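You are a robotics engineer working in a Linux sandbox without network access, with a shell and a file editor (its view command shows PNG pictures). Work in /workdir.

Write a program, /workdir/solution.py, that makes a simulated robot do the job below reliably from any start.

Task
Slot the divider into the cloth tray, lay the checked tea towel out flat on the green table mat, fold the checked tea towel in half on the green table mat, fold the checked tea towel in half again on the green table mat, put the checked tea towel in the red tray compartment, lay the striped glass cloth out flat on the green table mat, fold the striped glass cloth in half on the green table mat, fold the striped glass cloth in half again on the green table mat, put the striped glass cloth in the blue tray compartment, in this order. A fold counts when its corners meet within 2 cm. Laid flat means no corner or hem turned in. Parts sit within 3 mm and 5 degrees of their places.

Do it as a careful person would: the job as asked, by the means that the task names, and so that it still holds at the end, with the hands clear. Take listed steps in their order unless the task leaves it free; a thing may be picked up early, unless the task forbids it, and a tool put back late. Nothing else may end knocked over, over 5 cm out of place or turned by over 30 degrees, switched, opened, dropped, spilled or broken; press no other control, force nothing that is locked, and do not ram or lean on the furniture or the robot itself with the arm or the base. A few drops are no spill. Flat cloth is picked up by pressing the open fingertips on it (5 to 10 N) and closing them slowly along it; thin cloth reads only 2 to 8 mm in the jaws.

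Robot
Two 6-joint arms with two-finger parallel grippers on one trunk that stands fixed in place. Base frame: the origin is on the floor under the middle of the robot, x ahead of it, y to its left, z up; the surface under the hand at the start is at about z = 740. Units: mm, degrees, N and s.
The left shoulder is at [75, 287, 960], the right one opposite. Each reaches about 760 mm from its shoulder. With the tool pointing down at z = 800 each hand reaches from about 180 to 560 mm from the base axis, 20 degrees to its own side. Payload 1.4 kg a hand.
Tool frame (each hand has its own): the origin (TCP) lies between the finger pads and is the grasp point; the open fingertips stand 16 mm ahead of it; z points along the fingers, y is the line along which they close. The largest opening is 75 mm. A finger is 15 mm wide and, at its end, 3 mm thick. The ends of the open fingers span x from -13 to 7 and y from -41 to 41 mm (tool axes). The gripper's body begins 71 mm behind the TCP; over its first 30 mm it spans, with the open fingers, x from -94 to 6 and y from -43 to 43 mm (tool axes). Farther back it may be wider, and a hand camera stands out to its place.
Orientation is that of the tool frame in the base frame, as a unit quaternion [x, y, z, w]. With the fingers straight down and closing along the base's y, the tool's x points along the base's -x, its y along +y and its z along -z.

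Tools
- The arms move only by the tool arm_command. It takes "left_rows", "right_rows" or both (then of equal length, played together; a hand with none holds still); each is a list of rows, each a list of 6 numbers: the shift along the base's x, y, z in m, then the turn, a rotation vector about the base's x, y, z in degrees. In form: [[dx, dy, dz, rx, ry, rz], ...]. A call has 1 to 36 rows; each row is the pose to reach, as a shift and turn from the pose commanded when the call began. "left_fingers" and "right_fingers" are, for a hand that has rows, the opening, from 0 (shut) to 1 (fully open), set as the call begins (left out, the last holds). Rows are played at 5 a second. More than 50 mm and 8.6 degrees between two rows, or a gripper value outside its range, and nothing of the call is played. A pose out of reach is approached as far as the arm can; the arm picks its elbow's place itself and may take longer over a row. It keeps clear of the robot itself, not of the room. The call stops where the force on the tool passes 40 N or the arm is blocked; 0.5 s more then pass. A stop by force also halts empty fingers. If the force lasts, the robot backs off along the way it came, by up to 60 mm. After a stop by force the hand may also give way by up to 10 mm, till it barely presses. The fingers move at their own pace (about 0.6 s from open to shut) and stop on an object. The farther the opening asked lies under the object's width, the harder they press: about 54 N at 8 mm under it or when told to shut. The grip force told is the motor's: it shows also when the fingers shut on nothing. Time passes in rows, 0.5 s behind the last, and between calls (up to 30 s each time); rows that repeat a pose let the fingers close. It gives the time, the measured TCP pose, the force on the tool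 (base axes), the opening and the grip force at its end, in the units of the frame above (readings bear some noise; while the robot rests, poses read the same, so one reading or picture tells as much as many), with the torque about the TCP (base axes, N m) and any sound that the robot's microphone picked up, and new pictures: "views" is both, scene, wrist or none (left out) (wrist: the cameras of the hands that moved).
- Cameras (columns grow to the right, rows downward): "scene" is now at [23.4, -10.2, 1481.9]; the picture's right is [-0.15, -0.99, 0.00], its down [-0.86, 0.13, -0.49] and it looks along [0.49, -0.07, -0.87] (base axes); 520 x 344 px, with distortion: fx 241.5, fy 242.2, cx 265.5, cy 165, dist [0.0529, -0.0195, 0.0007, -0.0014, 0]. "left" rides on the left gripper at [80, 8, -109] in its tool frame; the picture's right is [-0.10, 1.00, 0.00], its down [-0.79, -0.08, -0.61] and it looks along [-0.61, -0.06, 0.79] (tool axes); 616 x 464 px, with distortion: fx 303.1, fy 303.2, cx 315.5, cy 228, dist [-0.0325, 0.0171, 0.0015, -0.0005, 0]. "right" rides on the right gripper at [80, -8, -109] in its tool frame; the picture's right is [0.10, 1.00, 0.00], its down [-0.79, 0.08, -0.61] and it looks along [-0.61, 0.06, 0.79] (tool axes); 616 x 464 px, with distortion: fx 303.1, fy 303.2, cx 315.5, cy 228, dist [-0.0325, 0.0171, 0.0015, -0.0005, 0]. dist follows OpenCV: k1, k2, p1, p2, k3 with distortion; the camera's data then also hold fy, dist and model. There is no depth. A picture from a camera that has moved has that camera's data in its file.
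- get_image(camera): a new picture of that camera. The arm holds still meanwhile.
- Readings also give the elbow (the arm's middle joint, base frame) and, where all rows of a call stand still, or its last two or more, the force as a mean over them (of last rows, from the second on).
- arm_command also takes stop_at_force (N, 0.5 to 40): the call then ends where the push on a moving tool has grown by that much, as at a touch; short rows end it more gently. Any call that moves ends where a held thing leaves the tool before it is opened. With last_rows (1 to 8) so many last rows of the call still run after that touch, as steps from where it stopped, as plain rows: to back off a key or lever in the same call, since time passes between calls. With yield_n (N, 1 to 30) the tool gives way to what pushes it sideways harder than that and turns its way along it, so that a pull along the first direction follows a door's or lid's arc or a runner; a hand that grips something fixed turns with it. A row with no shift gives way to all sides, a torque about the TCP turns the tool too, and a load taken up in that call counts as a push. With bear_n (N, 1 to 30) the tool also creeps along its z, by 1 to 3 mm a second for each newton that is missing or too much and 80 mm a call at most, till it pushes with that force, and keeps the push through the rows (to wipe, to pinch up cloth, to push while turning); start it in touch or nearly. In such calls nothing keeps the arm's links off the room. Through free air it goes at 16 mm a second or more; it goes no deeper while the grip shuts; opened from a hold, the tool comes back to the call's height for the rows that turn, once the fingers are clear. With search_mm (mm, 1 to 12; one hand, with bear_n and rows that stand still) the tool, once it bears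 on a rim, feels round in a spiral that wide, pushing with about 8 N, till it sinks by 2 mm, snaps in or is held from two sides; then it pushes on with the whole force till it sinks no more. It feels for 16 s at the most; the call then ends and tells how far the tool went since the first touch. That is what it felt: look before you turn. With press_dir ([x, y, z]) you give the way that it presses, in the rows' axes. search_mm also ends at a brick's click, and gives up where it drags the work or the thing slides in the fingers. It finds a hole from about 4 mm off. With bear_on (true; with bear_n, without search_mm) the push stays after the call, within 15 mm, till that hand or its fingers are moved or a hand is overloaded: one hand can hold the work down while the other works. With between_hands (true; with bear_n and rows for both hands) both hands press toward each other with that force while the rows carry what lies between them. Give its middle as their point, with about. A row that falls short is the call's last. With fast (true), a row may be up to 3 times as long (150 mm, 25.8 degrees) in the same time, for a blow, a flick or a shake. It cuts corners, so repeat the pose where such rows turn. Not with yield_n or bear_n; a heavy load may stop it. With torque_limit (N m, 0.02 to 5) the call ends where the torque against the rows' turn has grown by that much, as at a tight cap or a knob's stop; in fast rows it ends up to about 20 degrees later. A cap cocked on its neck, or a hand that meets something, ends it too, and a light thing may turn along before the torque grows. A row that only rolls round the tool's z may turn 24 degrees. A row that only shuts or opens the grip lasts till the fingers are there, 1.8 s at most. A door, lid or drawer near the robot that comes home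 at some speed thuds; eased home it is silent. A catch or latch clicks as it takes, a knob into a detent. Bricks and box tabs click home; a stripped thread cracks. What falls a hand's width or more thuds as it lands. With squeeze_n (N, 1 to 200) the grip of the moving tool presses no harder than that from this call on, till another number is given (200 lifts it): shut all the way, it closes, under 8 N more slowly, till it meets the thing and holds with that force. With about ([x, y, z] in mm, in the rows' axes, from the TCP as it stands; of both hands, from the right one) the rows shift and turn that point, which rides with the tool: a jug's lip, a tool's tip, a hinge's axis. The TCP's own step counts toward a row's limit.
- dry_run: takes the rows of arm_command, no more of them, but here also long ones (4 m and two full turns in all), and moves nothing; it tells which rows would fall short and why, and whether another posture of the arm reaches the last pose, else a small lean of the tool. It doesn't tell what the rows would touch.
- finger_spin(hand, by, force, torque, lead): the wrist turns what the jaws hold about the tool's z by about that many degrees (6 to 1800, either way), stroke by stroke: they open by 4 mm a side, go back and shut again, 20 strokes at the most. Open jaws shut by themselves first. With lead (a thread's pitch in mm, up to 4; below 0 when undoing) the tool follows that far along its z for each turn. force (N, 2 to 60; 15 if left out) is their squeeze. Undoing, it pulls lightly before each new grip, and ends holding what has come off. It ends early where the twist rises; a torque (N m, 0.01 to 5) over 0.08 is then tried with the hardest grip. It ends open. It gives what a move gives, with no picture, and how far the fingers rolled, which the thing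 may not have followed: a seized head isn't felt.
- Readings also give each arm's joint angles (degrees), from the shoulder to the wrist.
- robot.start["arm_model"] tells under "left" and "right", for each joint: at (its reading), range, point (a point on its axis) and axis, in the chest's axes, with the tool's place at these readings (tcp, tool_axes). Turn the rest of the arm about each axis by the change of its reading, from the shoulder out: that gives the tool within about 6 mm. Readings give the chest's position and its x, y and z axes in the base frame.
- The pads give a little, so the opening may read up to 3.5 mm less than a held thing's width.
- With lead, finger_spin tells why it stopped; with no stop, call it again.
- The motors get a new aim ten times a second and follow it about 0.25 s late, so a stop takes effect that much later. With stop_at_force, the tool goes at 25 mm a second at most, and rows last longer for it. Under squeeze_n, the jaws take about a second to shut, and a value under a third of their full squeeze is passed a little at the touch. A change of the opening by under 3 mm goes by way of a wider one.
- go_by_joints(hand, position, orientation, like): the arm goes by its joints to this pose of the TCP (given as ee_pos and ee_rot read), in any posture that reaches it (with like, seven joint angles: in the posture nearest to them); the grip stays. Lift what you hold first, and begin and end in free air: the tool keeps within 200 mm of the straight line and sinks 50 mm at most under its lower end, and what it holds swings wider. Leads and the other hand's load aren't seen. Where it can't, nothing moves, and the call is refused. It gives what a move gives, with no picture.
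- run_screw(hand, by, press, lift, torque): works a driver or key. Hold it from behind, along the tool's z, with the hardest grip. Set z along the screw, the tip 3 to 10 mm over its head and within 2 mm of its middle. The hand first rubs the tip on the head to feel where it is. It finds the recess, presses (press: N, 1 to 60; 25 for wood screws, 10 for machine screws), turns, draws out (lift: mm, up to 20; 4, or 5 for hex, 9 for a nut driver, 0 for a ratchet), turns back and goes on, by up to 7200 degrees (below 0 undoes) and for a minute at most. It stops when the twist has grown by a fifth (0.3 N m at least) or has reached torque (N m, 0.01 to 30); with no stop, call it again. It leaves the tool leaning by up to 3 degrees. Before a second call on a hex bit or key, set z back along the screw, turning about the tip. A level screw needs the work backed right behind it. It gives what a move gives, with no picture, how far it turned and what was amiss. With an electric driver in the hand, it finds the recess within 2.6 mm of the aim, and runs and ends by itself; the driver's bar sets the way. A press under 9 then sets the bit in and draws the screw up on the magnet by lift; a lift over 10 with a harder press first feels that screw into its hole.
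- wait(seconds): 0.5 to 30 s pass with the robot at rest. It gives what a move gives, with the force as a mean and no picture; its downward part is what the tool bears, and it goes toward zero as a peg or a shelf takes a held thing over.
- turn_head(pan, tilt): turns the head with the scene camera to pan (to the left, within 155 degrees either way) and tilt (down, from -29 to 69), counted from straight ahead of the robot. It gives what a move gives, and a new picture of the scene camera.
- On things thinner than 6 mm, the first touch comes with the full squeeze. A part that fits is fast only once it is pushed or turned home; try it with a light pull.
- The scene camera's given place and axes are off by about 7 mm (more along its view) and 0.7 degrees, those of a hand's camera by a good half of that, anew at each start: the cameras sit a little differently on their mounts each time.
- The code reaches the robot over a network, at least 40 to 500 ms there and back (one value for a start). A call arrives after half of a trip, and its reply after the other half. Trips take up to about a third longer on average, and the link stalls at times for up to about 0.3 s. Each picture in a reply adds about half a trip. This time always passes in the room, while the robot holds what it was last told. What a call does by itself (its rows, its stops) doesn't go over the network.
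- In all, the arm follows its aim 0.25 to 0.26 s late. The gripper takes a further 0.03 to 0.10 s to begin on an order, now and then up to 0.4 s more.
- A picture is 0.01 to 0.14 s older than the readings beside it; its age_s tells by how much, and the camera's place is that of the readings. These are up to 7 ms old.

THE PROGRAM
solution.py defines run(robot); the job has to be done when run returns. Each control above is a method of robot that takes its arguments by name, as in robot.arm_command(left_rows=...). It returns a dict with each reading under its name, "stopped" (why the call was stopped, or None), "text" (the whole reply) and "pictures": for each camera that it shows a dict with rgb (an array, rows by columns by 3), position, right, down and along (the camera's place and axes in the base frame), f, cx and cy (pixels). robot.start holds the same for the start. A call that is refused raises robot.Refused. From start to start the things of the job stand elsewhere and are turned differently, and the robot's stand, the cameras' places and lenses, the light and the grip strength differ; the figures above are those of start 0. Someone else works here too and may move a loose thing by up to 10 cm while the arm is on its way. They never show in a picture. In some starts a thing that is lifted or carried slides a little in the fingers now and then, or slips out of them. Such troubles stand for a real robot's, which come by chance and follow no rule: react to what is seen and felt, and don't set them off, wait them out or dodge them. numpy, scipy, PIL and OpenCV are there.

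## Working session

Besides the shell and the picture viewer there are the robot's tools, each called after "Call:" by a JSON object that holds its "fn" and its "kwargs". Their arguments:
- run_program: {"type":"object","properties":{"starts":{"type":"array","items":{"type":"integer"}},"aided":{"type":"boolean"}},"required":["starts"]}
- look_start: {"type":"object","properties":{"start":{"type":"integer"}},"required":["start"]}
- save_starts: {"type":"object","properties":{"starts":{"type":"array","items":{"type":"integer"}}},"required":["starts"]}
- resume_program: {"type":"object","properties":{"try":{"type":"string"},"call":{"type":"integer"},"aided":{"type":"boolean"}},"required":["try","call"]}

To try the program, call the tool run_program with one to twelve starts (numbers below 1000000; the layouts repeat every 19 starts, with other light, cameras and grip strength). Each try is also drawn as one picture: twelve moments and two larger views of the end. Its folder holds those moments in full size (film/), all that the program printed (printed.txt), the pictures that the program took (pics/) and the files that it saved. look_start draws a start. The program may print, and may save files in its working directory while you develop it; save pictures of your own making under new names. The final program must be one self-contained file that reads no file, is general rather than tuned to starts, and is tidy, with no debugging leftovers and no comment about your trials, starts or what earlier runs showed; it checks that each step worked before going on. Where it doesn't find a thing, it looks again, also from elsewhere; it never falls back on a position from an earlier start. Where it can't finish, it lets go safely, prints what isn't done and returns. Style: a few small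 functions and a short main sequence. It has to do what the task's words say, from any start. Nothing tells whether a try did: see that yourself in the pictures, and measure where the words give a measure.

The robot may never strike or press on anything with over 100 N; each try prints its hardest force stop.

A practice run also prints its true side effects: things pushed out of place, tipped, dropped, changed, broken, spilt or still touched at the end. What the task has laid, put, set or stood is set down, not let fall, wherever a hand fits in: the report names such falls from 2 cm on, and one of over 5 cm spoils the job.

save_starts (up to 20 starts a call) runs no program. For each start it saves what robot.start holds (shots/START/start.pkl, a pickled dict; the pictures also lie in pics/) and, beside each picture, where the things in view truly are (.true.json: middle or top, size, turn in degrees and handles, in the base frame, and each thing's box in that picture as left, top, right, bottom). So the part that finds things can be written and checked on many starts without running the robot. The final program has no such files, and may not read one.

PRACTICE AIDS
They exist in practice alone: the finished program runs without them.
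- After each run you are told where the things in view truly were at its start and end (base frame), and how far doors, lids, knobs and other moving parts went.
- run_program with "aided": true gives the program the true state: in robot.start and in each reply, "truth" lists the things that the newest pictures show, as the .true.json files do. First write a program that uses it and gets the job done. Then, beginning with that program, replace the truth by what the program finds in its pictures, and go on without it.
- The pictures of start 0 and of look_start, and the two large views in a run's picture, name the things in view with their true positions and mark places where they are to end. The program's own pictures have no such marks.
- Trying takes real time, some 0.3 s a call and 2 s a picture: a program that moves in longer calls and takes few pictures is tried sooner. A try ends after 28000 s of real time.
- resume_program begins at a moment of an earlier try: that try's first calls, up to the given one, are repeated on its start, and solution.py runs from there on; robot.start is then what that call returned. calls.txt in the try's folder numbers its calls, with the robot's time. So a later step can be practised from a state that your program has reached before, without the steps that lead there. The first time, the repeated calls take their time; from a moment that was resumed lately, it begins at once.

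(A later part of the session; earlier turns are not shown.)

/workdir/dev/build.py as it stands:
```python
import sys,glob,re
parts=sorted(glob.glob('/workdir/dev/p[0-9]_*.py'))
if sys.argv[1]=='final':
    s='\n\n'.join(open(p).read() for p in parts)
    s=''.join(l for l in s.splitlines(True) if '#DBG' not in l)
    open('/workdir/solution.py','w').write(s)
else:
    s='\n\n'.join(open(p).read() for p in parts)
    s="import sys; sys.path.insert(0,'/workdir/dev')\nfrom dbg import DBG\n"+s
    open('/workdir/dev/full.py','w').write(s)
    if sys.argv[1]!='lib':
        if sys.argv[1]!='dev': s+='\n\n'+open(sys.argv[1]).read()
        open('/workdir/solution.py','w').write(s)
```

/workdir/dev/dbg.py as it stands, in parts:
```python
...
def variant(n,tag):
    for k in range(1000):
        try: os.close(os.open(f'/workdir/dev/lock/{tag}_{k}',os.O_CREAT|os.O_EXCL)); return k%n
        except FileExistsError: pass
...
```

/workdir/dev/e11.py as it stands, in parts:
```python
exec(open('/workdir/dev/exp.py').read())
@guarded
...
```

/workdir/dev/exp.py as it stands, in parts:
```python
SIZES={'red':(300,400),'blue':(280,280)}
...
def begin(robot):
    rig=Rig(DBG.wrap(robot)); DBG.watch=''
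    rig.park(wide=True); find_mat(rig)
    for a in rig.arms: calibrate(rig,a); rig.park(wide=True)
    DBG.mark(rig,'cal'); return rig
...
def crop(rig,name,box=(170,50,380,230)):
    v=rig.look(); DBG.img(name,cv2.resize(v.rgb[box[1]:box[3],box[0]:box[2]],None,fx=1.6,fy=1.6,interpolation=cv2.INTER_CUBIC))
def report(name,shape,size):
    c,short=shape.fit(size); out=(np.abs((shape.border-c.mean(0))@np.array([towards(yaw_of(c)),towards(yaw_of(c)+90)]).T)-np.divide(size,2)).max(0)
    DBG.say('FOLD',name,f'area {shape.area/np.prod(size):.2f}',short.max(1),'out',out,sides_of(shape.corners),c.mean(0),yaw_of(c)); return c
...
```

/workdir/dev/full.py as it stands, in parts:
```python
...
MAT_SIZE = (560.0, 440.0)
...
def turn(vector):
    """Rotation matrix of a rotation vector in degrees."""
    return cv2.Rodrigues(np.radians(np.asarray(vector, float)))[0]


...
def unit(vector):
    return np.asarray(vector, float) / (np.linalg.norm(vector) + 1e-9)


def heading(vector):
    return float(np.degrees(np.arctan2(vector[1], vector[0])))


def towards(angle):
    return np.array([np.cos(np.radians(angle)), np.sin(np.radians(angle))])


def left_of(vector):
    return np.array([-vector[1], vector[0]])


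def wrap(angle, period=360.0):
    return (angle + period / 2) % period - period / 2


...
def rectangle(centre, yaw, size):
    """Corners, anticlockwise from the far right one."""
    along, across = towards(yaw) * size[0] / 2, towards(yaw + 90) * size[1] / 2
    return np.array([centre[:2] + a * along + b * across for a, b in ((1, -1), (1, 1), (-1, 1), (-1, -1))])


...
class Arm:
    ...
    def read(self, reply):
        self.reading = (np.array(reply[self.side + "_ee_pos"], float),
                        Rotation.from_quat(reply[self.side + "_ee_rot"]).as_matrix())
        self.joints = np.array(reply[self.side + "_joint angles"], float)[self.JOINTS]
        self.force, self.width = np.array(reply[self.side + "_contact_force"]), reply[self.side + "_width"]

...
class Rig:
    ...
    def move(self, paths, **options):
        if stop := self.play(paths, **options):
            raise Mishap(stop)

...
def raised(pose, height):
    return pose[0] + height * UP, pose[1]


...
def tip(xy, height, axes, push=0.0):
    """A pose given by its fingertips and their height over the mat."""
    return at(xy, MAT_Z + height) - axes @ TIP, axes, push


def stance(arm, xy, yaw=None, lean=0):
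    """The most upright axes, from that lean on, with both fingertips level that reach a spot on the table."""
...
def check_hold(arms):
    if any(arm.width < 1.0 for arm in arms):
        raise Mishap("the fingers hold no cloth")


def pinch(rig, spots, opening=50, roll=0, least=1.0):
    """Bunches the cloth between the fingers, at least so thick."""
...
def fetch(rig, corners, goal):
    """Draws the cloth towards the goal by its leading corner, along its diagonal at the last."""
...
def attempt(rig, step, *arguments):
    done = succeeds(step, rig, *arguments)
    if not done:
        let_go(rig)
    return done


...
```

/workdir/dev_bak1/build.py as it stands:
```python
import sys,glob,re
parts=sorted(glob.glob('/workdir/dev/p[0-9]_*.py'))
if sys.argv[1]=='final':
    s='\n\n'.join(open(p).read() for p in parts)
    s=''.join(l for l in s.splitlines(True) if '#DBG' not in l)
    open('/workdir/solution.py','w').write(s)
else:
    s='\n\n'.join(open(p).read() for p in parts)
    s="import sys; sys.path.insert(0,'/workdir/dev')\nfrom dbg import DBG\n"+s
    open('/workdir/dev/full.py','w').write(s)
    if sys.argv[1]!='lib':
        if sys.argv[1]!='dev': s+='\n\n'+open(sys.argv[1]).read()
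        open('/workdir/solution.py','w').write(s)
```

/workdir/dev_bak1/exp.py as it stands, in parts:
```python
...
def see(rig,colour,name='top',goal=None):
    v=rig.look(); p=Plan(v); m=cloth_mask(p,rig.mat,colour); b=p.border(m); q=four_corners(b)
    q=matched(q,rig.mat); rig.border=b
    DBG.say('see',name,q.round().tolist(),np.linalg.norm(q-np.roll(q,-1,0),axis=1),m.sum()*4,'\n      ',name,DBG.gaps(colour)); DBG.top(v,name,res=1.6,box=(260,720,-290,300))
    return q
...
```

Call:
{"fn": "run_program", "kwargs": {"starts": [105,106,107,108,109,110]}}

```text
start 105: the program ran to its end; ended at 296 s after 140 calls; force stops 0; side effects: none; picture: runs/035_start105/film.png
truly, at the start (base frame, mm): cloth tray middle [544.0, -428.0, 760.0], turned -89.0 degrees; tray divider middle [487.0, -264.0, 766.0], turned 3.0 degrees; checked tea towel middle [607.0, 301.0, 754.0]; green table mat top [575.0, -30.0, 741.0], turned -90.0 degrees; red tray compartment top [642.0, -427.0, 746.0], turned -89.0 degrees; striped glass cloth middle [398.0, 305.0, 750.0]; blue tray compartment top [446.0, -430.0, 746.0], turned -89.0 degrees; lemon curd jar middle [385.0, -660.0, 766.0], turned -90.0 degrees; plum jam jar middle [375.0, -755.0, 766.0], turned -90.0 degrees; shortbread box middle [505.0, -660.0, 756.0], turned 3.0 degrees; fudge box middle [490.0, -750.0, 755.0], turned -4.0 degrees
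truly, at the end (base frame, mm): cloth tray middle [544.0, -428.0, 760.0], turned -89.0 degrees; tray divider middle [487.0, -264.0, 766.0], turned 3.0 degrees; checked tea towel middle [606.0, 299.0, 754.0]; green table mat top [575.0, -30.0, 741.0], turned -90.0 degrees; red tray compartment top [642.0, -427.0, 746.0], turned -89.0 degrees; striped glass cloth middle [435.0, -34.0, 744.0]; blue tray compartment top [446.0, -430.0, 746.0], turned -89.0 degrees; lemon curd jar middle [385.0, -660.0, 766.0], turned -90.0 degrees; shortbread box middle [505.0, -660.0, 756.0], turned 3.0 degrees

start 106: the program ran to its end; ended at 283 s after 149 calls; force stops 0; side effects: none; picture: runs/035_start106/film.png
truly, at the start (base frame, mm): cloth tray middle [507.0, -418.0, 760.0], turned -91.0 degrees; tray divider middle [485.0, -262.0, 766.0], turned 2.0 degrees; checked tea towel middle [607.0, 301.0, 754.0]; green table mat top [575.0, -30.0, 741.0], turned -90.0 degrees; red tray compartment top [605.0, -419.0, 746.0], turned -91.0 degrees; striped glass cloth middle [398.0, 305.0, 750.0]; blue tray compartment top [409.0, -417.0, 746.0], turned -91.0 degrees; lemon curd jar middle [385.0, -660.0, 766.0], turned -90.0 degrees; plum jam jar middle [375.0, -755.0, 766.0], turned -90.0 degrees; shortbread box middle [505.0, -660.0, 756.0], turned 3.0 degrees; fudge box middle [490.0, -750.0, 755.0], turned -4.0 degrees
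truly, at the end (base frame, mm): cloth tray middle [507.0, -420.0, 760.0], turned -91.0 degrees; tray divider middle [479.0, -269.0, 761.0], turned 0.0 degrees; checked tea towel middle [467.0, -27.0, 746.0]; green table mat top [575.0, -30.0, 741.0], turned -90.0 degrees; red tray compartment top [605.0, -422.0, 746.0], turned -91.0 degrees; striped glass cloth middle [399.0, 301.0, 750.0]; blue tray compartment top [409.0, -419.0, 746.0], turned -91.0 degrees; lemon curd jar middle [385.0, -660.0, 766.0], turned -90.0 degrees; shortbread box middle [505.0, -660.0, 756.0], turned 3.0 degrees; plum jam jar middle [375.0, -755.0, 766.0], turned -90.0 degrees
hang2: the fingers catch too little cloth
hang2: stopped in row 6 (left hand): the held thing left the tool; the commanded pose is now the measured one

start 107: the program ran to its end; ended at 310 s after 154 calls; force stops 0; side effects: none; picture: runs/035_start107/film.png
truly, at the start (base frame, mm): cloth tray middle [505.0, -430.0, 760.0], turned -90.0 degrees; tray divider middle [456.0, -270.0, 766.0], turned 3.0 degrees; checked tea towel middle [607.0, 301.0, 754.0]; green table mat top [575.0, -30.0, 741.0], turned -90.0 degrees; red tray compartment top [603.0, -430.0, 746.0], turned -90.0 degrees; striped glass cloth middle [397.0, 305.0, 750.0]; blue tray compartment top [407.0, -430.0, 746.0], turned -90.0 degrees; lemon curd jar middle [385.0, -660.0, 766.0], turned -90.0 degrees; plum jam jar middle [375.0, -755.0, 766.0], turned -90.0 degrees; shortbread box middle [505.0, -660.0, 756.0], turned 3.0 degrees; fudge box middle [490.0, -750.0, 755.0], turned -4.0 degrees
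truly, at the end (base frame, mm): cloth tray middle [505.0, -430.0, 760.0], turned -90.0 degrees; tray divider middle [456.0, -270.0, 766.0], turned 3.0 degrees; checked tea towel middle [606.0, 299.0, 754.0]; green table mat top [575.0, -30.0, 741.0], turned -90.0 degrees; red tray compartment top [603.0, -430.0, 746.0], turned -90.0 degrees; striped glass cloth middle [427.0, -50.0, 746.0]; blue tray compartment top [407.0, -430.0, 746.0], turned -90.0 degrees; lemon curd jar middle [385.0, -660.0, 766.0], turned -90.0 degrees; shortbread box middle [505.0, -660.0, 756.0], turned 3.0 degrees; plum jam jar middle [375.0, -755.0, 766.0], turned -90.0 degrees

start 108: the program ran to its end; ended at 353 s after 156 calls; force stops 0; side effects: none; picture: runs/035_start108/film.png
truly, at the start (base frame, mm): cloth tray middle [534.0, -419.0, 760.0], turned -91.0 degrees; tray divider middle [475.0, -267.0, 766.0], turned 0.0 degrees; checked tea towel middle [607.0, 301.0, 754.0]; green table mat top [575.0, -30.0, 741.0], turned -90.0 degrees; red tray compartment top [632.0, -420.0, 746.0], turned -91.0 degrees; striped glass cloth middle [398.0, 305.0, 750.0]; blue tray compartment top [436.0, -418.0, 746.0], turned -91.0 degrees; lemon curd jar middle [385.0, -660.0, 766.0], turned -90.0 degrees; plum jam jar middle [375.0, -755.0, 766.0], turned -90.0 degrees; shortbread box middle [505.0, -660.0, 756.0], turned 3.0 degrees; fudge box middle [490.0, -750.0, 755.0], turned -4.0 degrees
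truly, at the end (base frame, mm): cloth tray middle [534.0, -419.0, 760.0], turned -91.0 degrees; tray divider middle [475.0, -267.0, 766.0], turned 0.0 degrees; checked tea towel middle [450.0, -16.0, 745.0]; green table mat top [575.0, -30.0, 741.0], turned -90.0 degrees; red tray compartment top [632.0, -420.0, 746.0], turned -91.0 degrees; striped glass cloth middle [398.0, 303.0, 750.0]; blue tray compartment top [436.0, -418.0, 746.0], turned -91.0 degrees; lemon curd jar middle [385.0, -660.0, 766.0], turned -90.0 degrees; shortbread box middle [505.0, -660.0, 756.0], turned 3.0 degrees; plum jam jar middle [375.0, -755.0, 766.0], turned -90.0 degrees
hang2: the fingers catch too little cloth

start 109: the program ran to its end; ended at 306 s after 149 calls; force stops 0; side effects: none; picture: runs/035_start109/film.png
truly, at the start (base frame, mm): cloth tray middle [529.0, -422.0, 760.0], turned -92.0 degrees; tray divider middle [475.0, -267.0, 766.0], turned 0.0 degrees; checked tea towel middle [607.0, 301.0, 754.0]; green table mat top [575.0, -30.0, 741.0], turned -90.0 degrees; red tray compartment top [627.0, -425.0, 746.0], turned -92.0 degrees; striped glass cloth middle [397.0, 305.0, 750.0]; blue tray compartment top [431.0, -419.0, 746.0], turned -92.0 degrees; lemon curd jar middle [385.0, -660.0, 766.0], turned -90.0 degrees; plum jam jar middle [375.0, -755.0, 766.0], turned -90.0 degrees; shortbread box middle [505.0, -660.0, 756.0], turned 3.0 degrees; fudge box middle [490.0, -750.0, 755.0], turned -4.0 degrees; brown carton left bottom flap middle [400.0, -905.0, 748.0], turned to 0.0 degrees (shut 90.0, open 0.0)
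truly, at the end (base frame, mm): cloth tray middle [529.0, -422.0, 760.0], turned -92.0 degrees; tray divider middle [475.0, -267.0, 766.0], turned 0.0 degrees; checked tea towel middle [606.0, 299.0, 754.0]; green table mat top [575.0, -30.0, 741.0], turned -90.0 degrees; red tray compartment top [627.0, -425.0, 746.0], turned -92.0 degrees; striped glass cloth middle [444.0, -21.0, 746.0]; blue tray compartment top [431.0, -419.0, 746.0], turned -92.0 degrees; lemon curd jar middle [385.0, -660.0, 766.0], turned -90.0 degrees; shortbread box middle [505.0, -660.0, 756.0], turned 3.0 degrees; plum jam jar middle [375.0, -755.0, 766.0], turned -90.0 degrees
truly, parts that move: brown carton left bottom flap turns from 90 (shut) to 0 (open) degrees: 0 at the start, 0 to 0 on the way, 0 at the end
hang2: the fingers catch too little cloth

start 110: the program ran to its end; ended at 267 s after 147 calls; force stops 0; side effects: none; picture: runs/035_start110/film.png
truly, at the start (base frame, mm): cloth tray middle [518.0, -425.0, 760.0], turned -89.0 degrees; tray divider middle [455.0, -270.0, 766.0], turned 1.0 degrees; checked tea towel middle [607.0, 301.0, 754.0]; green table mat top [575.0, -30.0, 741.0], turned -90.0 degrees; red tray compartment top [616.0, -423.0, 746.0], turned -89.0 degrees; striped glass cloth middle [398.0, 305.0, 750.0]; blue tray compartment top [420.0, -427.0, 746.0], turned -89.0 degrees
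truly, at the end (base frame, mm): cloth tray middle [518.0, -425.0, 760.0], turned -89.0 degrees; tray divider middle [455.0, -270.0, 766.0], turned 1.0 degrees; checked tea towel middle [471.0, -29.0, 744.0]; green table mat top [575.0, -30.0, 741.0], turned -90.0 degrees; red tray compartment top [616.0, -423.0, 746.0], turned -89.0 degrees; striped glass cloth middle [398.0, 303.0, 750.0]; blue tray compartment top [420.0, -427.0, 746.0], turned -89.0 degrees; lemon curd jar middle [385.0, -660.0, 766.0], turned -90.0 degrees; shortbread box middle [505.0, -660.0, 756.0], turned 3.0 degrees; plum jam jar middle [375.0, -755.0, 766.0], turned -90.0 degrees
hang2: the fingers catch too little cloth
hang2: the fingers catch too little cloth
```

```bash
cd /workdir; for s in 105 106 107 108 109 110; do echo "== $s"; grep -E "FOLD|MISHAP|CRASH|TROUBLE|Trouble" runs/035_start$s/log.txt | cut -c1-190 | sed 's/out \[[^]]*\]//'; done;  python3 dev/rows.py 035 '_top' 0.55
```

```text
== 105
[76 126s] FOLD P1 area 1.00 [15.6 10.9 10.3 15.6]  [252.  269.1 287.4 270.5] [467.4 -53.9] -1.58
[88 158s] FOLD P1 area 0.98 [16.2 19.2 19.3 19.3]  [282.9 265.2 251.2 257.2] [457.8 -39. ] 1.16
[101 193s] FOLD P2 area 0.93 [23.5 24.  24.  23.5]  [247.7 253.3 271.7 275.7] [481.7 -52.1] 2.8
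[114 227s] FOLD P2 area 0.94 [12.7 23.4 24.8 24.8]  [273.8 245.7 250.4 276.6] [442.7 -37.5] 5.32
[127 262s] FOLD P3 area 0.88 [29.3 29.3 41.8 41.8]  [252.2 237.2 273.  236.8] [482.6 -34.8] -8.13
[140 296s] FOLD P3 area 0.86 [36.6 28.  37.1 37.1]  [269.7 246.7 267.2 209.9] [436.9 -42.3] -4.76
== 106
[76 115s] MISHAP hang2 the fingers catch too little cloth
[80 122s] FOLD P1 area 0.91 [40.3  0.7 44.  44. ]  [415.2 299.7 363.4 267.6] [476.3 -67.5] -17.52
[92 153s] FOLD P1 area 0.92 [12.3 39.9 39.9 26.3]  [388.7 303.6 331.5 287. ] [465.7 -30.9] -2.64
[105 185s] FOLD P2 area 0.98 [44.   0.7 35.7 44. ]  [360.4 309.3 388.2 283.5] [477.4 -56.7] -3.9
[118 217s] FOLD P2 area 0.99 [31.7 11.8 26.4 31.7]  [387.4 310.7 369.3 273.6] [462.5 -46.9] 1.73
[130 243s] MISHAP hang2 stopped in row 6 (left hand): the held thing left the tool; the commanded pose is now the measured one
[136 251s] FOLD P3 area 0.98 [36.9 13.  19.9 36.9]  [378.3 304.2 375.4 271.4] [464.1 -46.1] 2.72
[149 283s] FOLD P3 area 0.92 [24.5 25.9 25.8 24.5]  [391.1 289.5 368.5 277.7] [457.5 -27.6] -0.44
== 107
[77 121s] FOLD P3 area 0.96 [13.4  8.7 23.1 23.1]  [263.8 270.3 268.5 266.5] [470.5 -33.2] 0.41
[90 153s] FOLD P3 area 0.96 [ 9.6 18.1 23.5 23.5]  [275.4 258.6 256.6 276.7] [448.5 -37.6] 3.48
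[109 198s] FOLD P4 area 0.95 [20.   5.2 32.5 32.2]  [262.2 274.6 273.4 252.2] [479.4 -39.1] 2.42
[122 229s] FOLD P4 area 0.95 [13.3 11.1 25.5 25.5]  [278.2 276.5 259.7 251.3] [437.6 -45.9] -8.1
[141 275s] FOLD P5 area 0.89 [18.7  9.5 54.1 54.1]  [254.1 268.9 283.3 229.9] [470.  -49.8] 2.91
[154 310s] FOLD P5 area 0.87 [29.  28.  49.8 49.8]  [257.2 248.  249.3 228. ] [425.8 -50. ] -7.68
== 108
[77 147s] FOLD P3 area 0.94 [15.4 31.  35.6 11.2]  [383.8 274.  383.5 301.9] [476.6 -45.7] -0.87
[90 182s] FOLD P3 area 0.91 [12.9 44.5 44.5 12.9]  [390.1 244.  384.2 306. ] [448.5 -14.4] 6.12
[109 231s] FOLD P4 area 0.97 [22.2 36.8 36.8 22.2]  [354.1 276.9 383.8 306. ] [479.1 -25.6] -1.33
[128 279s] FOLD P4 area 0.94 [15.1 49.3 49.3 15.1]  [382.7 262.4 374.6 301.3] [443.3 -28.6] 6.43
[140 312s] MISHAP hang2 the fingers catch too little cloth
[143 317s] FOLD P5 area 0.94 [16.5 46.9 46.9 16.5]  [384.5 268.1 373.1 297.5] [442.6 -29.7] 4.96
[156 352s] FOLD P5 area 0.90 [18.  36.8 36.8 18.8]  [366.7 265.5 378.9 304.3] [444.6 -17.6] 6.0
== 109
[77 128s] FOLD P0 area 0.98 [10.9  9.8 10.5 10.5]  [268.5 262.1 281.  279.2] [479.4 -26. ] -0.93
[90 160s] FOLD P0 area 0.98 [ 7.7 12.  23.4 23.4]  [276.1 277.8 248.1 271.9] [467.8 -19.3] 1.24
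[102 193s] FOLD P1 area 0.93 [21.8 33.7 38.3 38.3]  [248.1 263.6 247.8 244.1] [490.4 -24. ] -3.99
[120 236s] FOLD P1 area 0.84 [40.8 44.3 44.3 40.8]  [256.2 266.4 215.3 213.4] [442.1 -23.9] -3.44
[132 265s] MISHAP hang2 the fingers catch too little cloth
[136 271s] FOLD P2 area 0.83 [44.6 48.2 48.2 44.6]  [248.4 269.4 222.2 213.2] [448.9 -14.9] -7.89
[149 306s] FOLD P2 area 0.85 [37.5 48.  48.  37.5]  [243.2 246.7 216.  248.9] [451.6 -18.3] -1.32
== 110
[77 116s] FOLD P0 area 1.00 [12.6 12.6 11.8 11.8]  [371.2 303.8 389.5 301.1] [474.7 -50.9] -0.54
[90 146s] FOLD P0 area 0.92 [24.9 23.6 23.6 24.9]  [390.4 270.8 383.4 274.7] [457.8 -31. ] 2.64
[102 170s] MISHAP hang2 the fingers catch too little cloth
[106 176s] FOLD P1 area 0.93 [28.2 28.2 15.5 15.3]  [377.  258.8 390.8 293.1] [465.8 -42.7] -3.27
[118 206s] FOLD P1 area 0.94 [10.1 23.5 35.1 35.1]  [385.4 274.3 358.2 293.2] [459.8 -31.4] 3.8
[130 231s] MISHAP hang2 the fingers catch too little cloth
[134 236s] FOLD P2 area 0.96 [19.  19.  17.9 15.3]  [373.6 264.8 383.4 309.4] [463.6 -34.9] 2.6
[147 267s] FOLD P2 area 0.98 [10.7 22.7 22.7 20. ]  [390.1 265.6 381.9 303.7] [462.  -32.5] 2.39
(1704, 1008)
```

View /workdir/v.png

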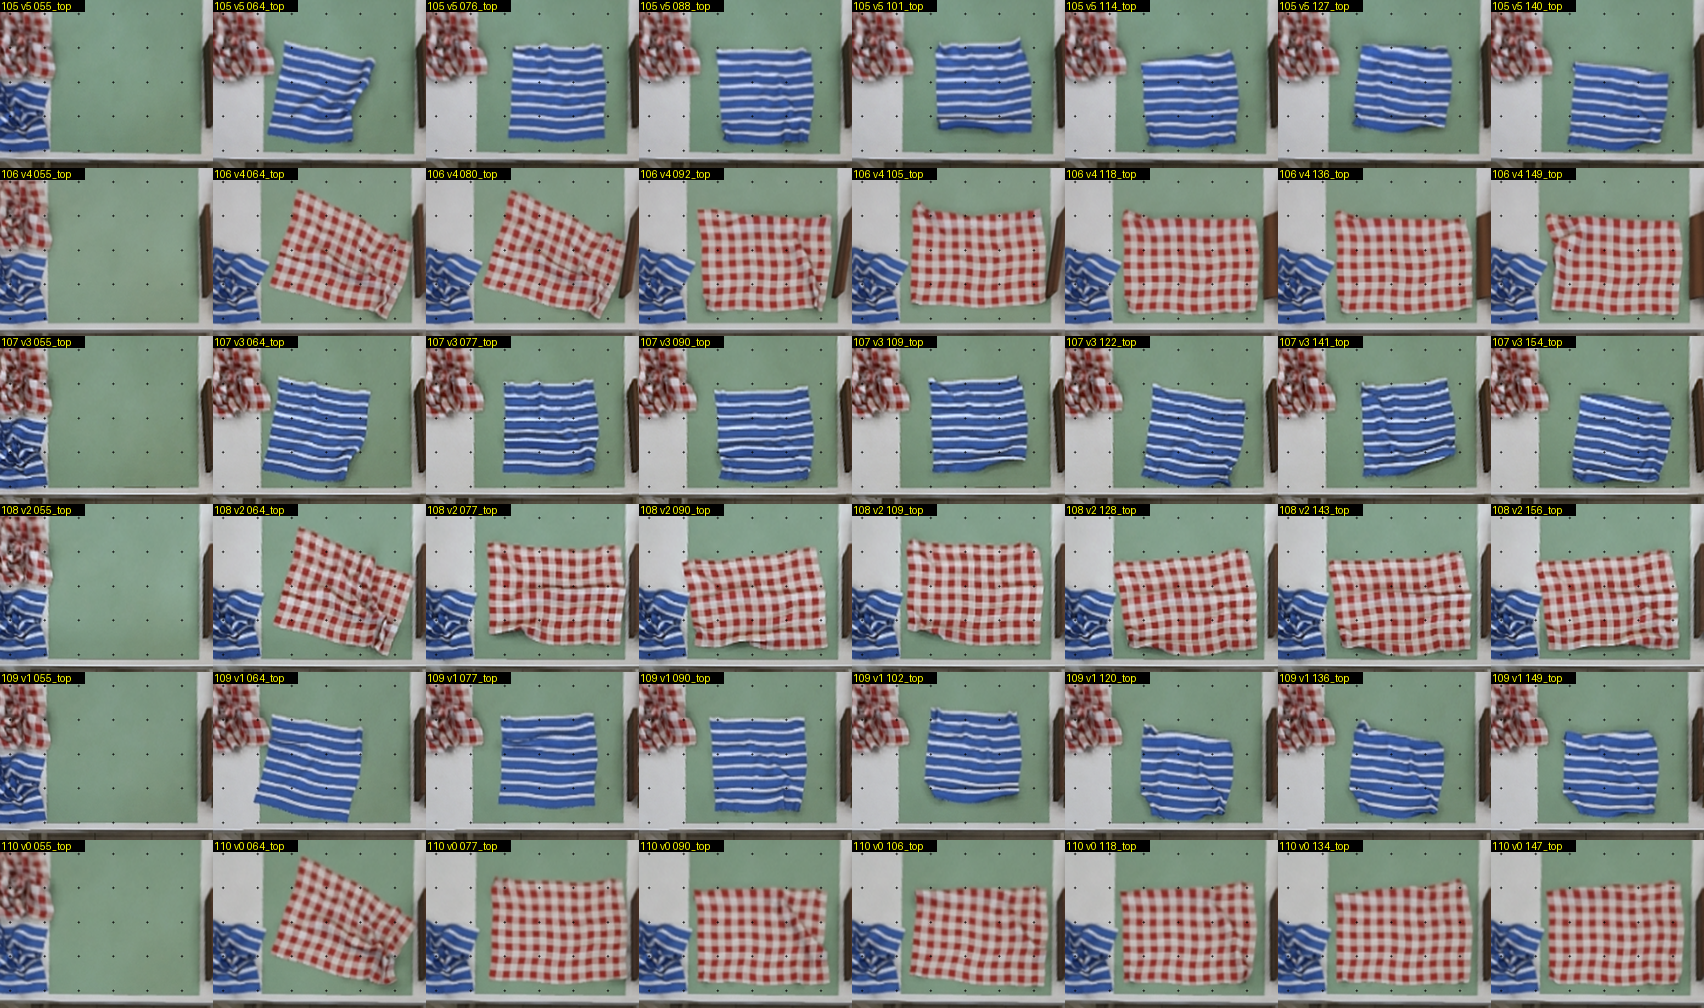

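```bash
cd /workdir && python3 dev/rows.py 035 '_hang' 0.8 105,107,108,109
```

```text
(1686, 1024)
```

View /workdir/v.png

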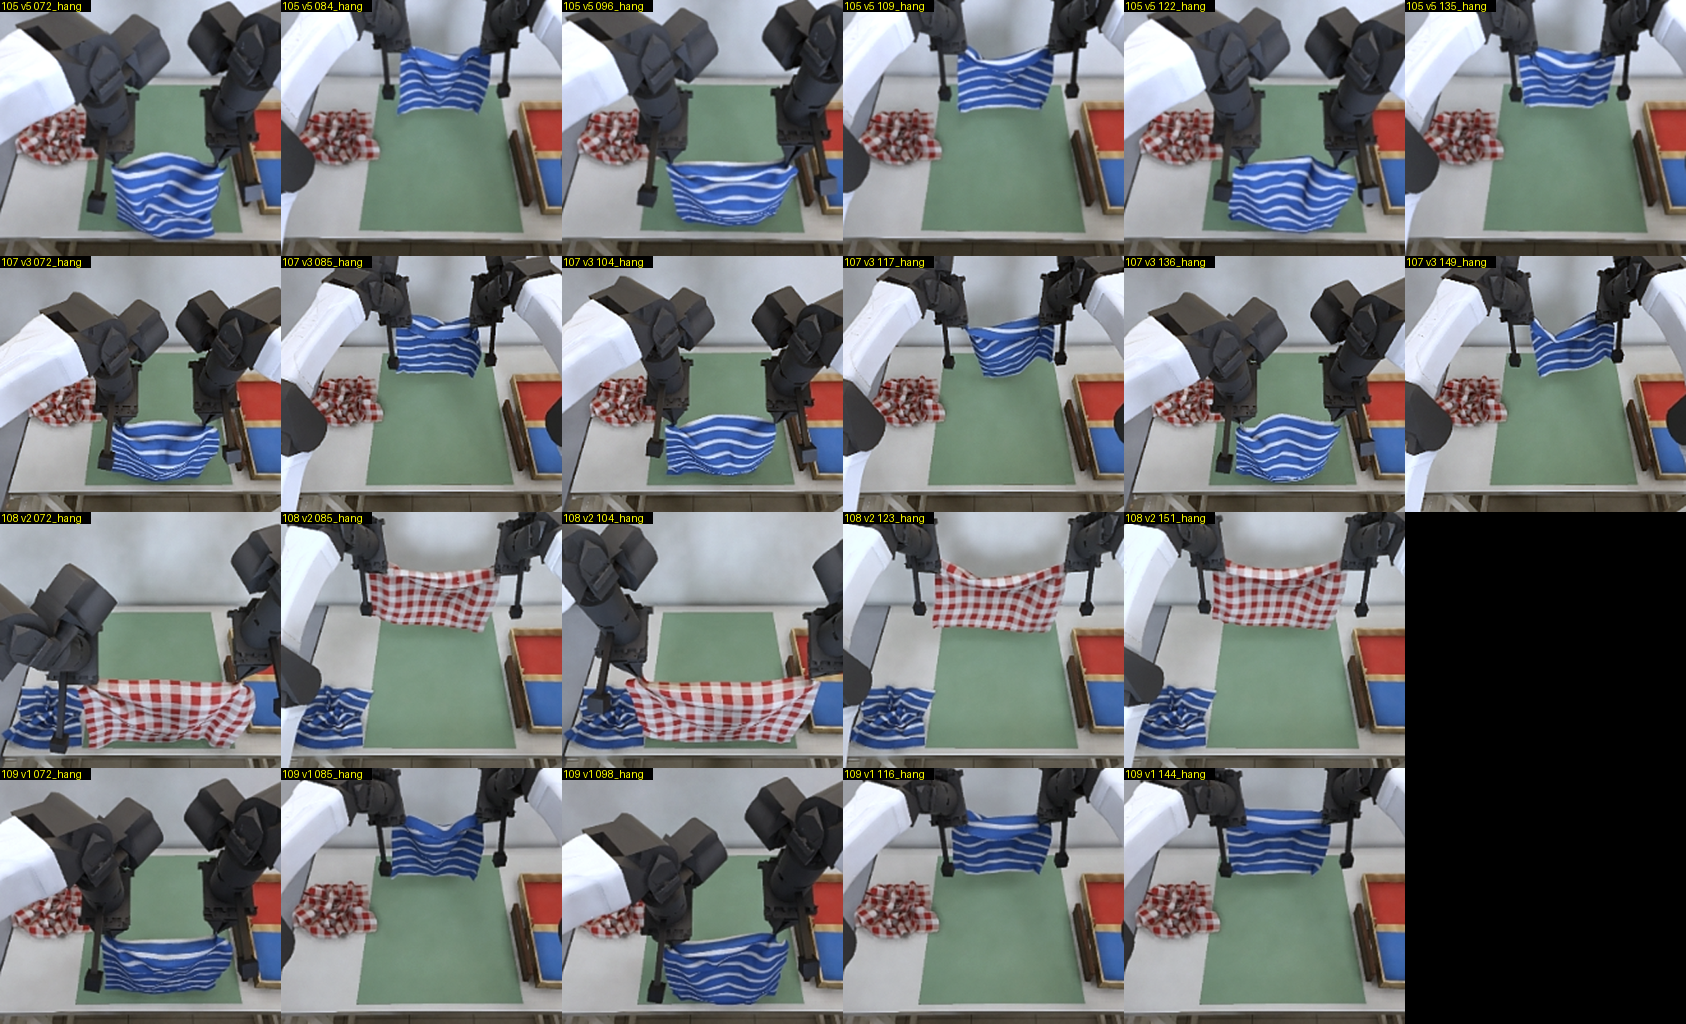

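```bash
cd /workdir && cat > dev/e12.py <<'E'
exec(open('/workdir/dev/exp.py').read())
def hang2(rig,q,goal,pair,e,s,o,slack):
    reach=goal[pair].mean(0)-goal.mean(0); lay=unit(reach); depth=2*np.linalg.norm(reach)-e
    spots={}; ends={}; outs={}
    for arm,k,j in zip(rig.arms,pair,pair[::-1]):
        along=unit(q[j]-q[k]); inn=left_of(along)*np.sign(left_of(along)@(q.mean(0)-q[k])); xy=q[k]+s*along+e*inn
        spots[arm]=(xy,stance(arm,xy,wrap(heading(inn),180),12)); outs[arm]=unit(goal[k]-goal[j])
        ends[arm]=goal[k]-(s+slack)*outs[arm]-e*lay,turn([0,0,wrap(heading(lay)-heading(inn),180)])@spots[arm][1]
    def carry(*steps,**k):
        rig.move({a:[tip(xy-b*lay,h,ax) for b,h in steps] for a,(xy,ax) in ends.items()},**k); check_hold(ends)
    pinch(rig,spots,o)
    rig.move({a:[raised(a.aim,60)] for a in ends},speed=100)
    if lay[0]>0:
        carry((.6*depth,depth+20),(depth+85,depth+40),speed=170,hold=2); crop(rig,'hang',(150,90,370,290))
        carry((depth+85,130),(depth-30,45),(40,25),(0,20),(0,4),speed=130,hold=1)
    else:
        carry((.5*depth,depth+40),(depth+40,depth+45),speed=150,hold=3); crop(rig,'hang',(150,30,370,230))
        carry((depth+30,depth+15),(depth-50,depth-25),(.2*depth,.25*depth),(0,24),(0,4),speed=100,hold=1)
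    rig.move({a:[tip(xy,1,ax,3)] for a,(xy,ax) in ends.items()},speed=50)
    rig.move({a:[tip(xy+outs[a]*8,1,ax,3)] for a,(xy,ax) in ends.items()},speed=90,hold=3,fingers=dict.fromkeys(ends,o),squeeze_n=200)
P=[(11,28,40,3),(11,28,40,10),(15,28,40,6)]
@guarded
def run(robot):
    V=DBG.variant(6,'h'); rig=begin(robot); L,R=rig.arms; DBG.say('VARIANT',V)
    colour=['red','blue'][V%2]; size=SIZES[colour]
    goal=rectangle(rig.mat_centre+((size[0]-MAT_SIZE[0])/2+30)*towards(rig.mat_yaw),rig.mat_yaw,size)
    fetch(rig,see(rig,colour,True).corners,goal+[5,65 if colour=='red' else 10]); shape=see(rig,colour)
    for n in range(5):
        p=V//2; DBG.say('HANG',p,P[p],'far' if n%2==0 else 'near')
        attempt(rig,hang2,shape.corners,goal,[[1,0],[2,3]][n%2],*P[p])
        shape=see(rig,colour); report('P%d'%p,shape,size)
E
python3 dev/build.py dev/e12.py
```

```text
(no output)
```

Call:
{"fn": "run_program", "kwargs": {"starts": [111,112,113,114,115,116]}}

```text
start 111: the program ran to its end; ended at 136 s after 88 calls; force stops 0; side effects: checked towel on the floor; picture: runs/036_start111/film.png
truly, at the start (base frame, mm): cloth tray middle [505.0, -430.0, 760.0], turned -90.0 degrees; tray divider middle [450.0, -275.0, 766.0], turned 1.0 degrees; checked tea towel middle [607.0, 301.0, 754.0]; green table mat top [575.0, -30.0, 741.0], turned -90.0 degrees; red tray compartment top [603.0, -430.0, 746.0], turned -90.0 degrees; striped glass cloth middle [398.0, 305.0, 750.0]; blue tray compartment top [407.0, -430.0, 746.0], turned -90.0 degrees
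truly, at the end (base frame, mm): cloth tray middle [505.0, -430.0, 760.0], turned -90.0 degrees; tray divider middle [450.0, -275.0, 766.0], turned 1.0 degrees; checked tea towel middle [315.0, -50.0, 11.0]; green table mat top [575.0, -30.0, 741.0], turned -90.0 degrees; red tray compartment top [603.0, -430.0, 746.0], turned -90.0 degrees; striped glass cloth middle [398.0, 304.0, 750.0]; blue tray compartment top [407.0, -430.0, 746.0], turned -90.0 degrees; lemon curd jar middle [385.0, -660.0, 766.0], turned -90.0 degrees; plum jam jar middle [375.0, -755.0, 766.0], turned -90.0 degrees; shortbread box middle [505.0, -660.0, 756.0], turned 3.0 degrees; fudge box middle [490.0, -750.0, 755.0], turned -4.0 degrees
hang2: out of reach

start 112: the program ran to its end; ended at 293 s after 129 calls; force stops 0; side effects: none; picture: runs/036_start112/film.png
truly, at the start (base frame, mm): cloth tray middle [505.0, -430.0, 760.0], turned -90.0 degrees; tray divider middle [423.0, -267.0, 766.0], turned -1.0 degrees; checked tea towel middle [607.0, 301.0, 754.0]; green table mat top [575.0, -30.0, 741.0], turned -90.0 degrees; red tray compartment top [603.0, -430.0, 746.0], turned -90.0 degrees; striped glass cloth middle [398.0, 305.0, 750.0]; blue tray compartment top [407.0, -430.0, 746.0], turned -90.0 degrees; lemon curd jar middle [385.0, -660.0, 766.0], turned -90.0 degrees; plum jam jar middle [375.0, -755.0, 766.0], turned -90.0 degrees; shortbread box middle [505.0, -660.0, 756.0], turned 3.0 degrees; fudge box middle [490.0, -750.0, 755.0], turned -4.0 degrees
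truly, at the end (base frame, mm): cloth tray middle [505.0, -430.0, 760.0], turned -90.0 degrees; tray divider middle [423.0, -267.0, 766.0], turned -1.0 degrees; checked tea towel middle [606.0, 299.0, 754.0]; green table mat top [575.0, -30.0, 741.0], turned -90.0 degrees; red tray compartment top [603.0, -430.0, 746.0], turned -90.0 degrees; striped glass cloth middle [462.0, -39.0, 743.0]; blue tray compartment top [407.0, -430.0, 746.0], turned -90.0 degrees; lemon curd jar middle [385.0, -660.0, 766.0], turned -90.0 degrees; shortbread box middle [505.0, -660.0, 756.0], turned 3.0 degrees

start 113: the program ran to its end; ended at 249 s after 130 calls; force stops 1, the hardest at 40 N; side effects: none; picture: runs/036_start113/film.png
truly, at the start (base frame, mm): cloth tray middle [505.0, -430.0, 760.0], turned -90.0 degrees; tray divider middle [538.0, -266.0, 766.0], turned -1.0 degrees; checked tea towel middle [607.0, 301.0, 754.0]; green table mat top [575.0, -30.0, 741.0], turned -90.0 degrees; red tray compartment top [603.0, -430.0, 746.0], turned -90.0 degrees; striped glass cloth middle [398.0, 305.0, 750.0]; blue tray compartment top [407.0, -430.0, 746.0], turned -90.0 degrees; lemon curd jar middle [385.0, -660.0, 766.0], turned -90.0 degrees; plum jam jar middle [375.0, -755.0, 766.0], turned -90.0 degrees; shortbread box middle [505.0, -660.0, 756.0], turned 3.0 degrees; fudge box middle [490.0, -750.0, 755.0], turned -4.0 degrees
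truly, at the end (base frame, mm): cloth tray middle [505.0, -430.0, 760.0], turned -90.0 degrees; tray divider middle [538.0, -266.0, 766.0], turned -1.0 degrees; checked tea towel middle [462.0, -33.0, 743.0]; green table mat top [575.0, -30.0, 741.0], turned -90.0 degrees; red tray compartment top [603.0, -430.0, 746.0], turned -90.0 degrees; striped glass cloth middle [399.0, 304.0, 750.0]; blue tray compartment top [407.0, -430.0, 746.0], turned -90.0 degrees; lemon curd jar middle [385.0, -660.0, 766.0], turned -90.0 degrees; shortbread box middle [505.0, -660.0, 756.0], turned 3.0 degrees; plum jam jar middle [375.0, -755.0, 766.0], turned -90.0 degrees

start 114: the program ran to its end; ended at 132 s after 88 calls; force stops 0; side effects: checked towel on the floor; picture: runs/036_start114/film.png
truly, at the start (base frame, mm): cloth tray middle [504.0, -421.0, 760.0], turned -90.0 degrees; tray divider middle [436.0, -261.0, 766.0], turned 0.0 degrees; checked tea towel middle [607.0, 301.0, 754.0]; green table mat top [575.0, -30.0, 741.0], turned -90.0 degrees; red tray compartment top [602.0, -421.0, 746.0], turned -90.0 degrees; striped glass cloth middle [398.0, 305.0, 750.0]; blue tray compartment top [406.0, -421.0, 746.0], turned -90.0 degrees; lemon curd jar middle [385.0, -660.0, 766.0], turned -90.0 degrees; plum jam jar middle [375.0, -755.0, 766.0], turned -90.0 degrees; shortbread box middle [505.0, -660.0, 756.0], turned 3.0 degrees; fudge box middle [490.0, -750.0, 755.0], turned -4.0 degrees
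truly, at the end (base frame, mm): cloth tray middle [504.0, -421.0, 760.0], turned -90.0 degrees; tray divider middle [436.0, -261.0, 766.0], turned 0.0 degrees; checked tea towel middle [293.0, -77.0, 13.0]; green table mat top [575.0, -30.0, 741.0], turned -90.0 degrees; red tray compartment top [602.0, -421.0, 746.0], turned -90.0 degrees; striped glass cloth middle [399.0, 300.0, 750.0]; blue tray compartment top [406.0, -421.0, 746.0], turned -90.0 degrees; lemon curd jar middle [385.0, -660.0, 766.0], turned -90.0 degrees; plum jam jar middle [375.0, -755.0, 766.0], turned -90.0 degrees; shortbread box middle [505.0, -660.0, 756.0], turned 3.0 degrees; fudge box middle [490.0, -750.0, 755.0], turned -4.0 degrees
hang2: out of reach

start 115: the program ran to its end; ended at 135 s after 85 calls; force stops 0; side effects: striped cloth on the floor; picture: runs/036_start115/film.png
truly, at the start (base frame, mm): cloth tray middle [502.0, -422.0, 760.0], turned -91.0 degrees; tray divider middle [465.0, -266.0, 766.0], turned -3.0 degrees; checked tea towel middle [607.0, 301.0, 754.0]; green table mat top [575.0, -30.0, 741.0], turned -90.0 degrees; red tray compartment top [600.0, -423.0, 746.0], turned -91.0 degrees; striped glass cloth middle [398.0, 305.0, 750.0]; blue tray compartment top [404.0, -420.0, 746.0], turned -91.0 degrees; lemon curd jar middle [385.0, -660.0, 766.0], turned -90.0 degrees; plum jam jar middle [375.0, -755.0, 766.0], turned -90.0 degrees; shortbread box middle [505.0, -660.0, 756.0], turned 3.0 degrees; fudge box middle [490.0, -750.0, 755.0], turned -4.0 degrees
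truly, at the end (base frame, mm): cloth tray middle [502.0, -422.0, 760.0], turned -91.0 degrees; tray divider middle [465.0, -266.0, 766.0], turned -3.0 degrees; checked tea towel middle [606.0, 299.0, 754.0]; green table mat top [575.0, -30.0, 741.0], turned -90.0 degrees; red tray compartment top [600.0, -423.0, 746.0], turned -91.0 degrees; striped glass cloth middle [277.0, -108.0, 18.0]; blue tray compartment top [404.0, -420.0, 746.0], turned -91.0 degrees; lemon curd jar middle [385.0, -660.0, 766.0], turned -90.0 degrees; plum jam jar middle [375.0, -755.0, 766.0], turned -90.0 degrees; shortbread box middle [505.0, -660.0, 756.0], turned 3.0 degrees; fudge box middle [490.0, -750.0, 755.0], turned -4.0 degrees
hang2: the fingers hold no cloth

start 116: the program ran to its end; ended at 261 s after 129 calls; force stops 0; side effects: none; picture: runs/036_start116/film.png
truly, at the start (base frame, mm): cloth tray middle [505.0, -430.0, 760.0], turned -90.0 degrees; tray divider middle [456.0, -264.0, 766.0], turned 2.0 degrees; checked tea towel middle [607.0, 301.0, 754.0]; green table mat top [575.0, -30.0, 741.0], turned -90.0 degrees; red tray compartment top [603.0, -430.0, 746.0], turned -90.0 degrees; striped glass cloth middle [398.0, 305.0, 750.0]; blue tray compartment top [407.0, -430.0, 746.0], turned -90.0 degrees; lemon curd jar middle [385.0, -660.0, 766.0], turned -90.0 degrees; shortbread box middle [505.0, -660.0, 756.0], turned 3.0 degrees; plum jam jar middle [375.0, -755.0, 766.0], turned -90.0 degrees; fudge box middle [490.0, -750.0, 755.0], turned -4.0 degrees; brown carton left bottom flap middle [400.0, -905.0, 748.0], turned to 0.0 degrees (shut 90.0, open 0.0)
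truly, at the end (base frame, mm): cloth tray middle [505.0, -430.0, 760.0], turned -90.0 degrees; tray divider middle [456.0, -264.0, 766.0], turned 2.0 degrees; checked tea towel middle [607.0, 299.0, 754.0]; green table mat top [575.0, -30.0, 741.0], turned -90.0 degrees; red tray compartment top [603.0, -430.0, 746.0], turned -90.0 degrees; striped glass cloth middle [473.0, -25.0, 743.0]; blue tray compartment top [407.0, -430.0, 746.0], turned -90.0 degrees; lemon curd jar middle [385.0, -660.0, 766.0], turned -90.0 degrees; shortbread box middle [505.0, -660.0, 756.0], turned 3.0 degrees; plum jam jar middle [375.0, -755.0, 766.0], turned -90.0 degrees
truly, parts that move: brown carton left bottom flap turns from 90 (shut) to 0 (open) degrees: 0 at the start, 0 to 0 on the way, 0 at the end
```

```bash
cd /workdir; for s in 111 112 113 114 115 116; do echo "== $s"; grep -E "FOLD|MISHAP|CRASH|TROUBLE|Trouble" runs/036_start$s/log.txt | cut -c1-190 | sed 's/out \[[^]]*\]//'; done;  python3 dev/rows.py 036 '(06[0-9]|0[7-9].|1..)_top' 0.7
```

```text
== 111
[73 116s] MISHAP hang2 out of reach
[88 136s] CRASH Traceback (most recent call last):
    raise Trouble(f"the {name} is not to be seen")
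<run_path>.Trouble: the red cloth is not to be seen
== 112
[77 145s] FOLD P2 area 1.01 [22.8  7.7  8.5 22.8]  [242.  287.4 291.3 287.7] [469.3 -47.2] -0.64
[90 182s] FOLD P2 area 0.99 [ 7.1 21.9 21.9 15.9]  [277.1 274.4 245.  283.3] [462.4 -32.4] 2.18
[103 219s] FOLD P2 area 1.00 [11.9 11.8 11.8 11.9]  [269.2 272.3 275.  272.6] [467.9 -41.9] -0.81
[116 255s] FOLD P2 area 0.96 [12.   4.9 18.6 18.6]  [269.9 278.5 282.1 264.9] [442.5 -41.8] 0.53
[129 292s] FOLD P2 area 1.01 [18.9  3.8 10.5 18.9]  [256.4 280.7 286.  272.8] [462.2 -48. ] -3.44
== 113
[78 118s] FOLD P1 area 1.00 [15.1  6.9  9.7 15.1]  [372.  307.6 396.2 303. ] [470.7 -31.2] -3.97
[91 152s] FOLD P1 area 0.88 [19.  38.5 34.8 22.7]  [364.3 277.  347.7 299.8] [469.8 -20.1] 1.42
[104 184s] FOLD P1 area 0.99 [13.8 13.1 13.3 13.8]  [374.1 300.  391.2 299.9] [469.1 -31. ] 1.19
[117 216s] FOLD P1 area 0.93 [21.3 14.1 14.3 19.5]  [396.  292.4 378.2 287.4] [465.6 -27.2] 0.72
[130 249s] FOLD P1 area 1.01 [ 8.2  8.2 11.  11. ]  [388.3 293.8 401.2 302. ] [461.7 -30. ] -1.65
== 114
[73 112s] MISHAP hang2 out of reach
[88 131s] CRASH Traceback (most recent call last):
    raise Trouble(f"the {name} is not to be seen")
<run_path>.Trouble: the red cloth is not to be seen
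== 115
[71 110s] MISHAP hang2 the fingers hold no cloth
[85 135s] CRASH Traceback (most recent call last):
    raise Trouble(f"the {name} is not to be seen")
<run_path>.Trouble: the blue cloth is not to be seen
== 116
[77 126s] FOLD P1 area 1.01 [22.   2.7  9.1 22. ]  [258.2 279.5 280.7 276.7] [471.5 -17.9] -4.28
[90 161s] FOLD P1 area 0.87 [37.3 30.9 30.8 37.3]  [268.2 215.5 256.  254.8] [452.6 -29.9] 8.34
[103 193s] FOLD P1 area 1.01 [27.1  7.3 11.3 27.1]  [246.5 280.1 277.2 273.9] [474.6 -43.1] 0.35
[116 228s] FOLD P1 area 0.86 [42.6 30.1 17.8 39. ]  [246.8 230.2 263.2 252.3] [458.9 -26.6] 3.01
[129 261s] FOLD P1 area 1.01 [17.3  5.7 12.  17.3]  [271.1 291.9 276.9 262.2] [474.8 -14.5] -4.12
(1626, 1284)
```

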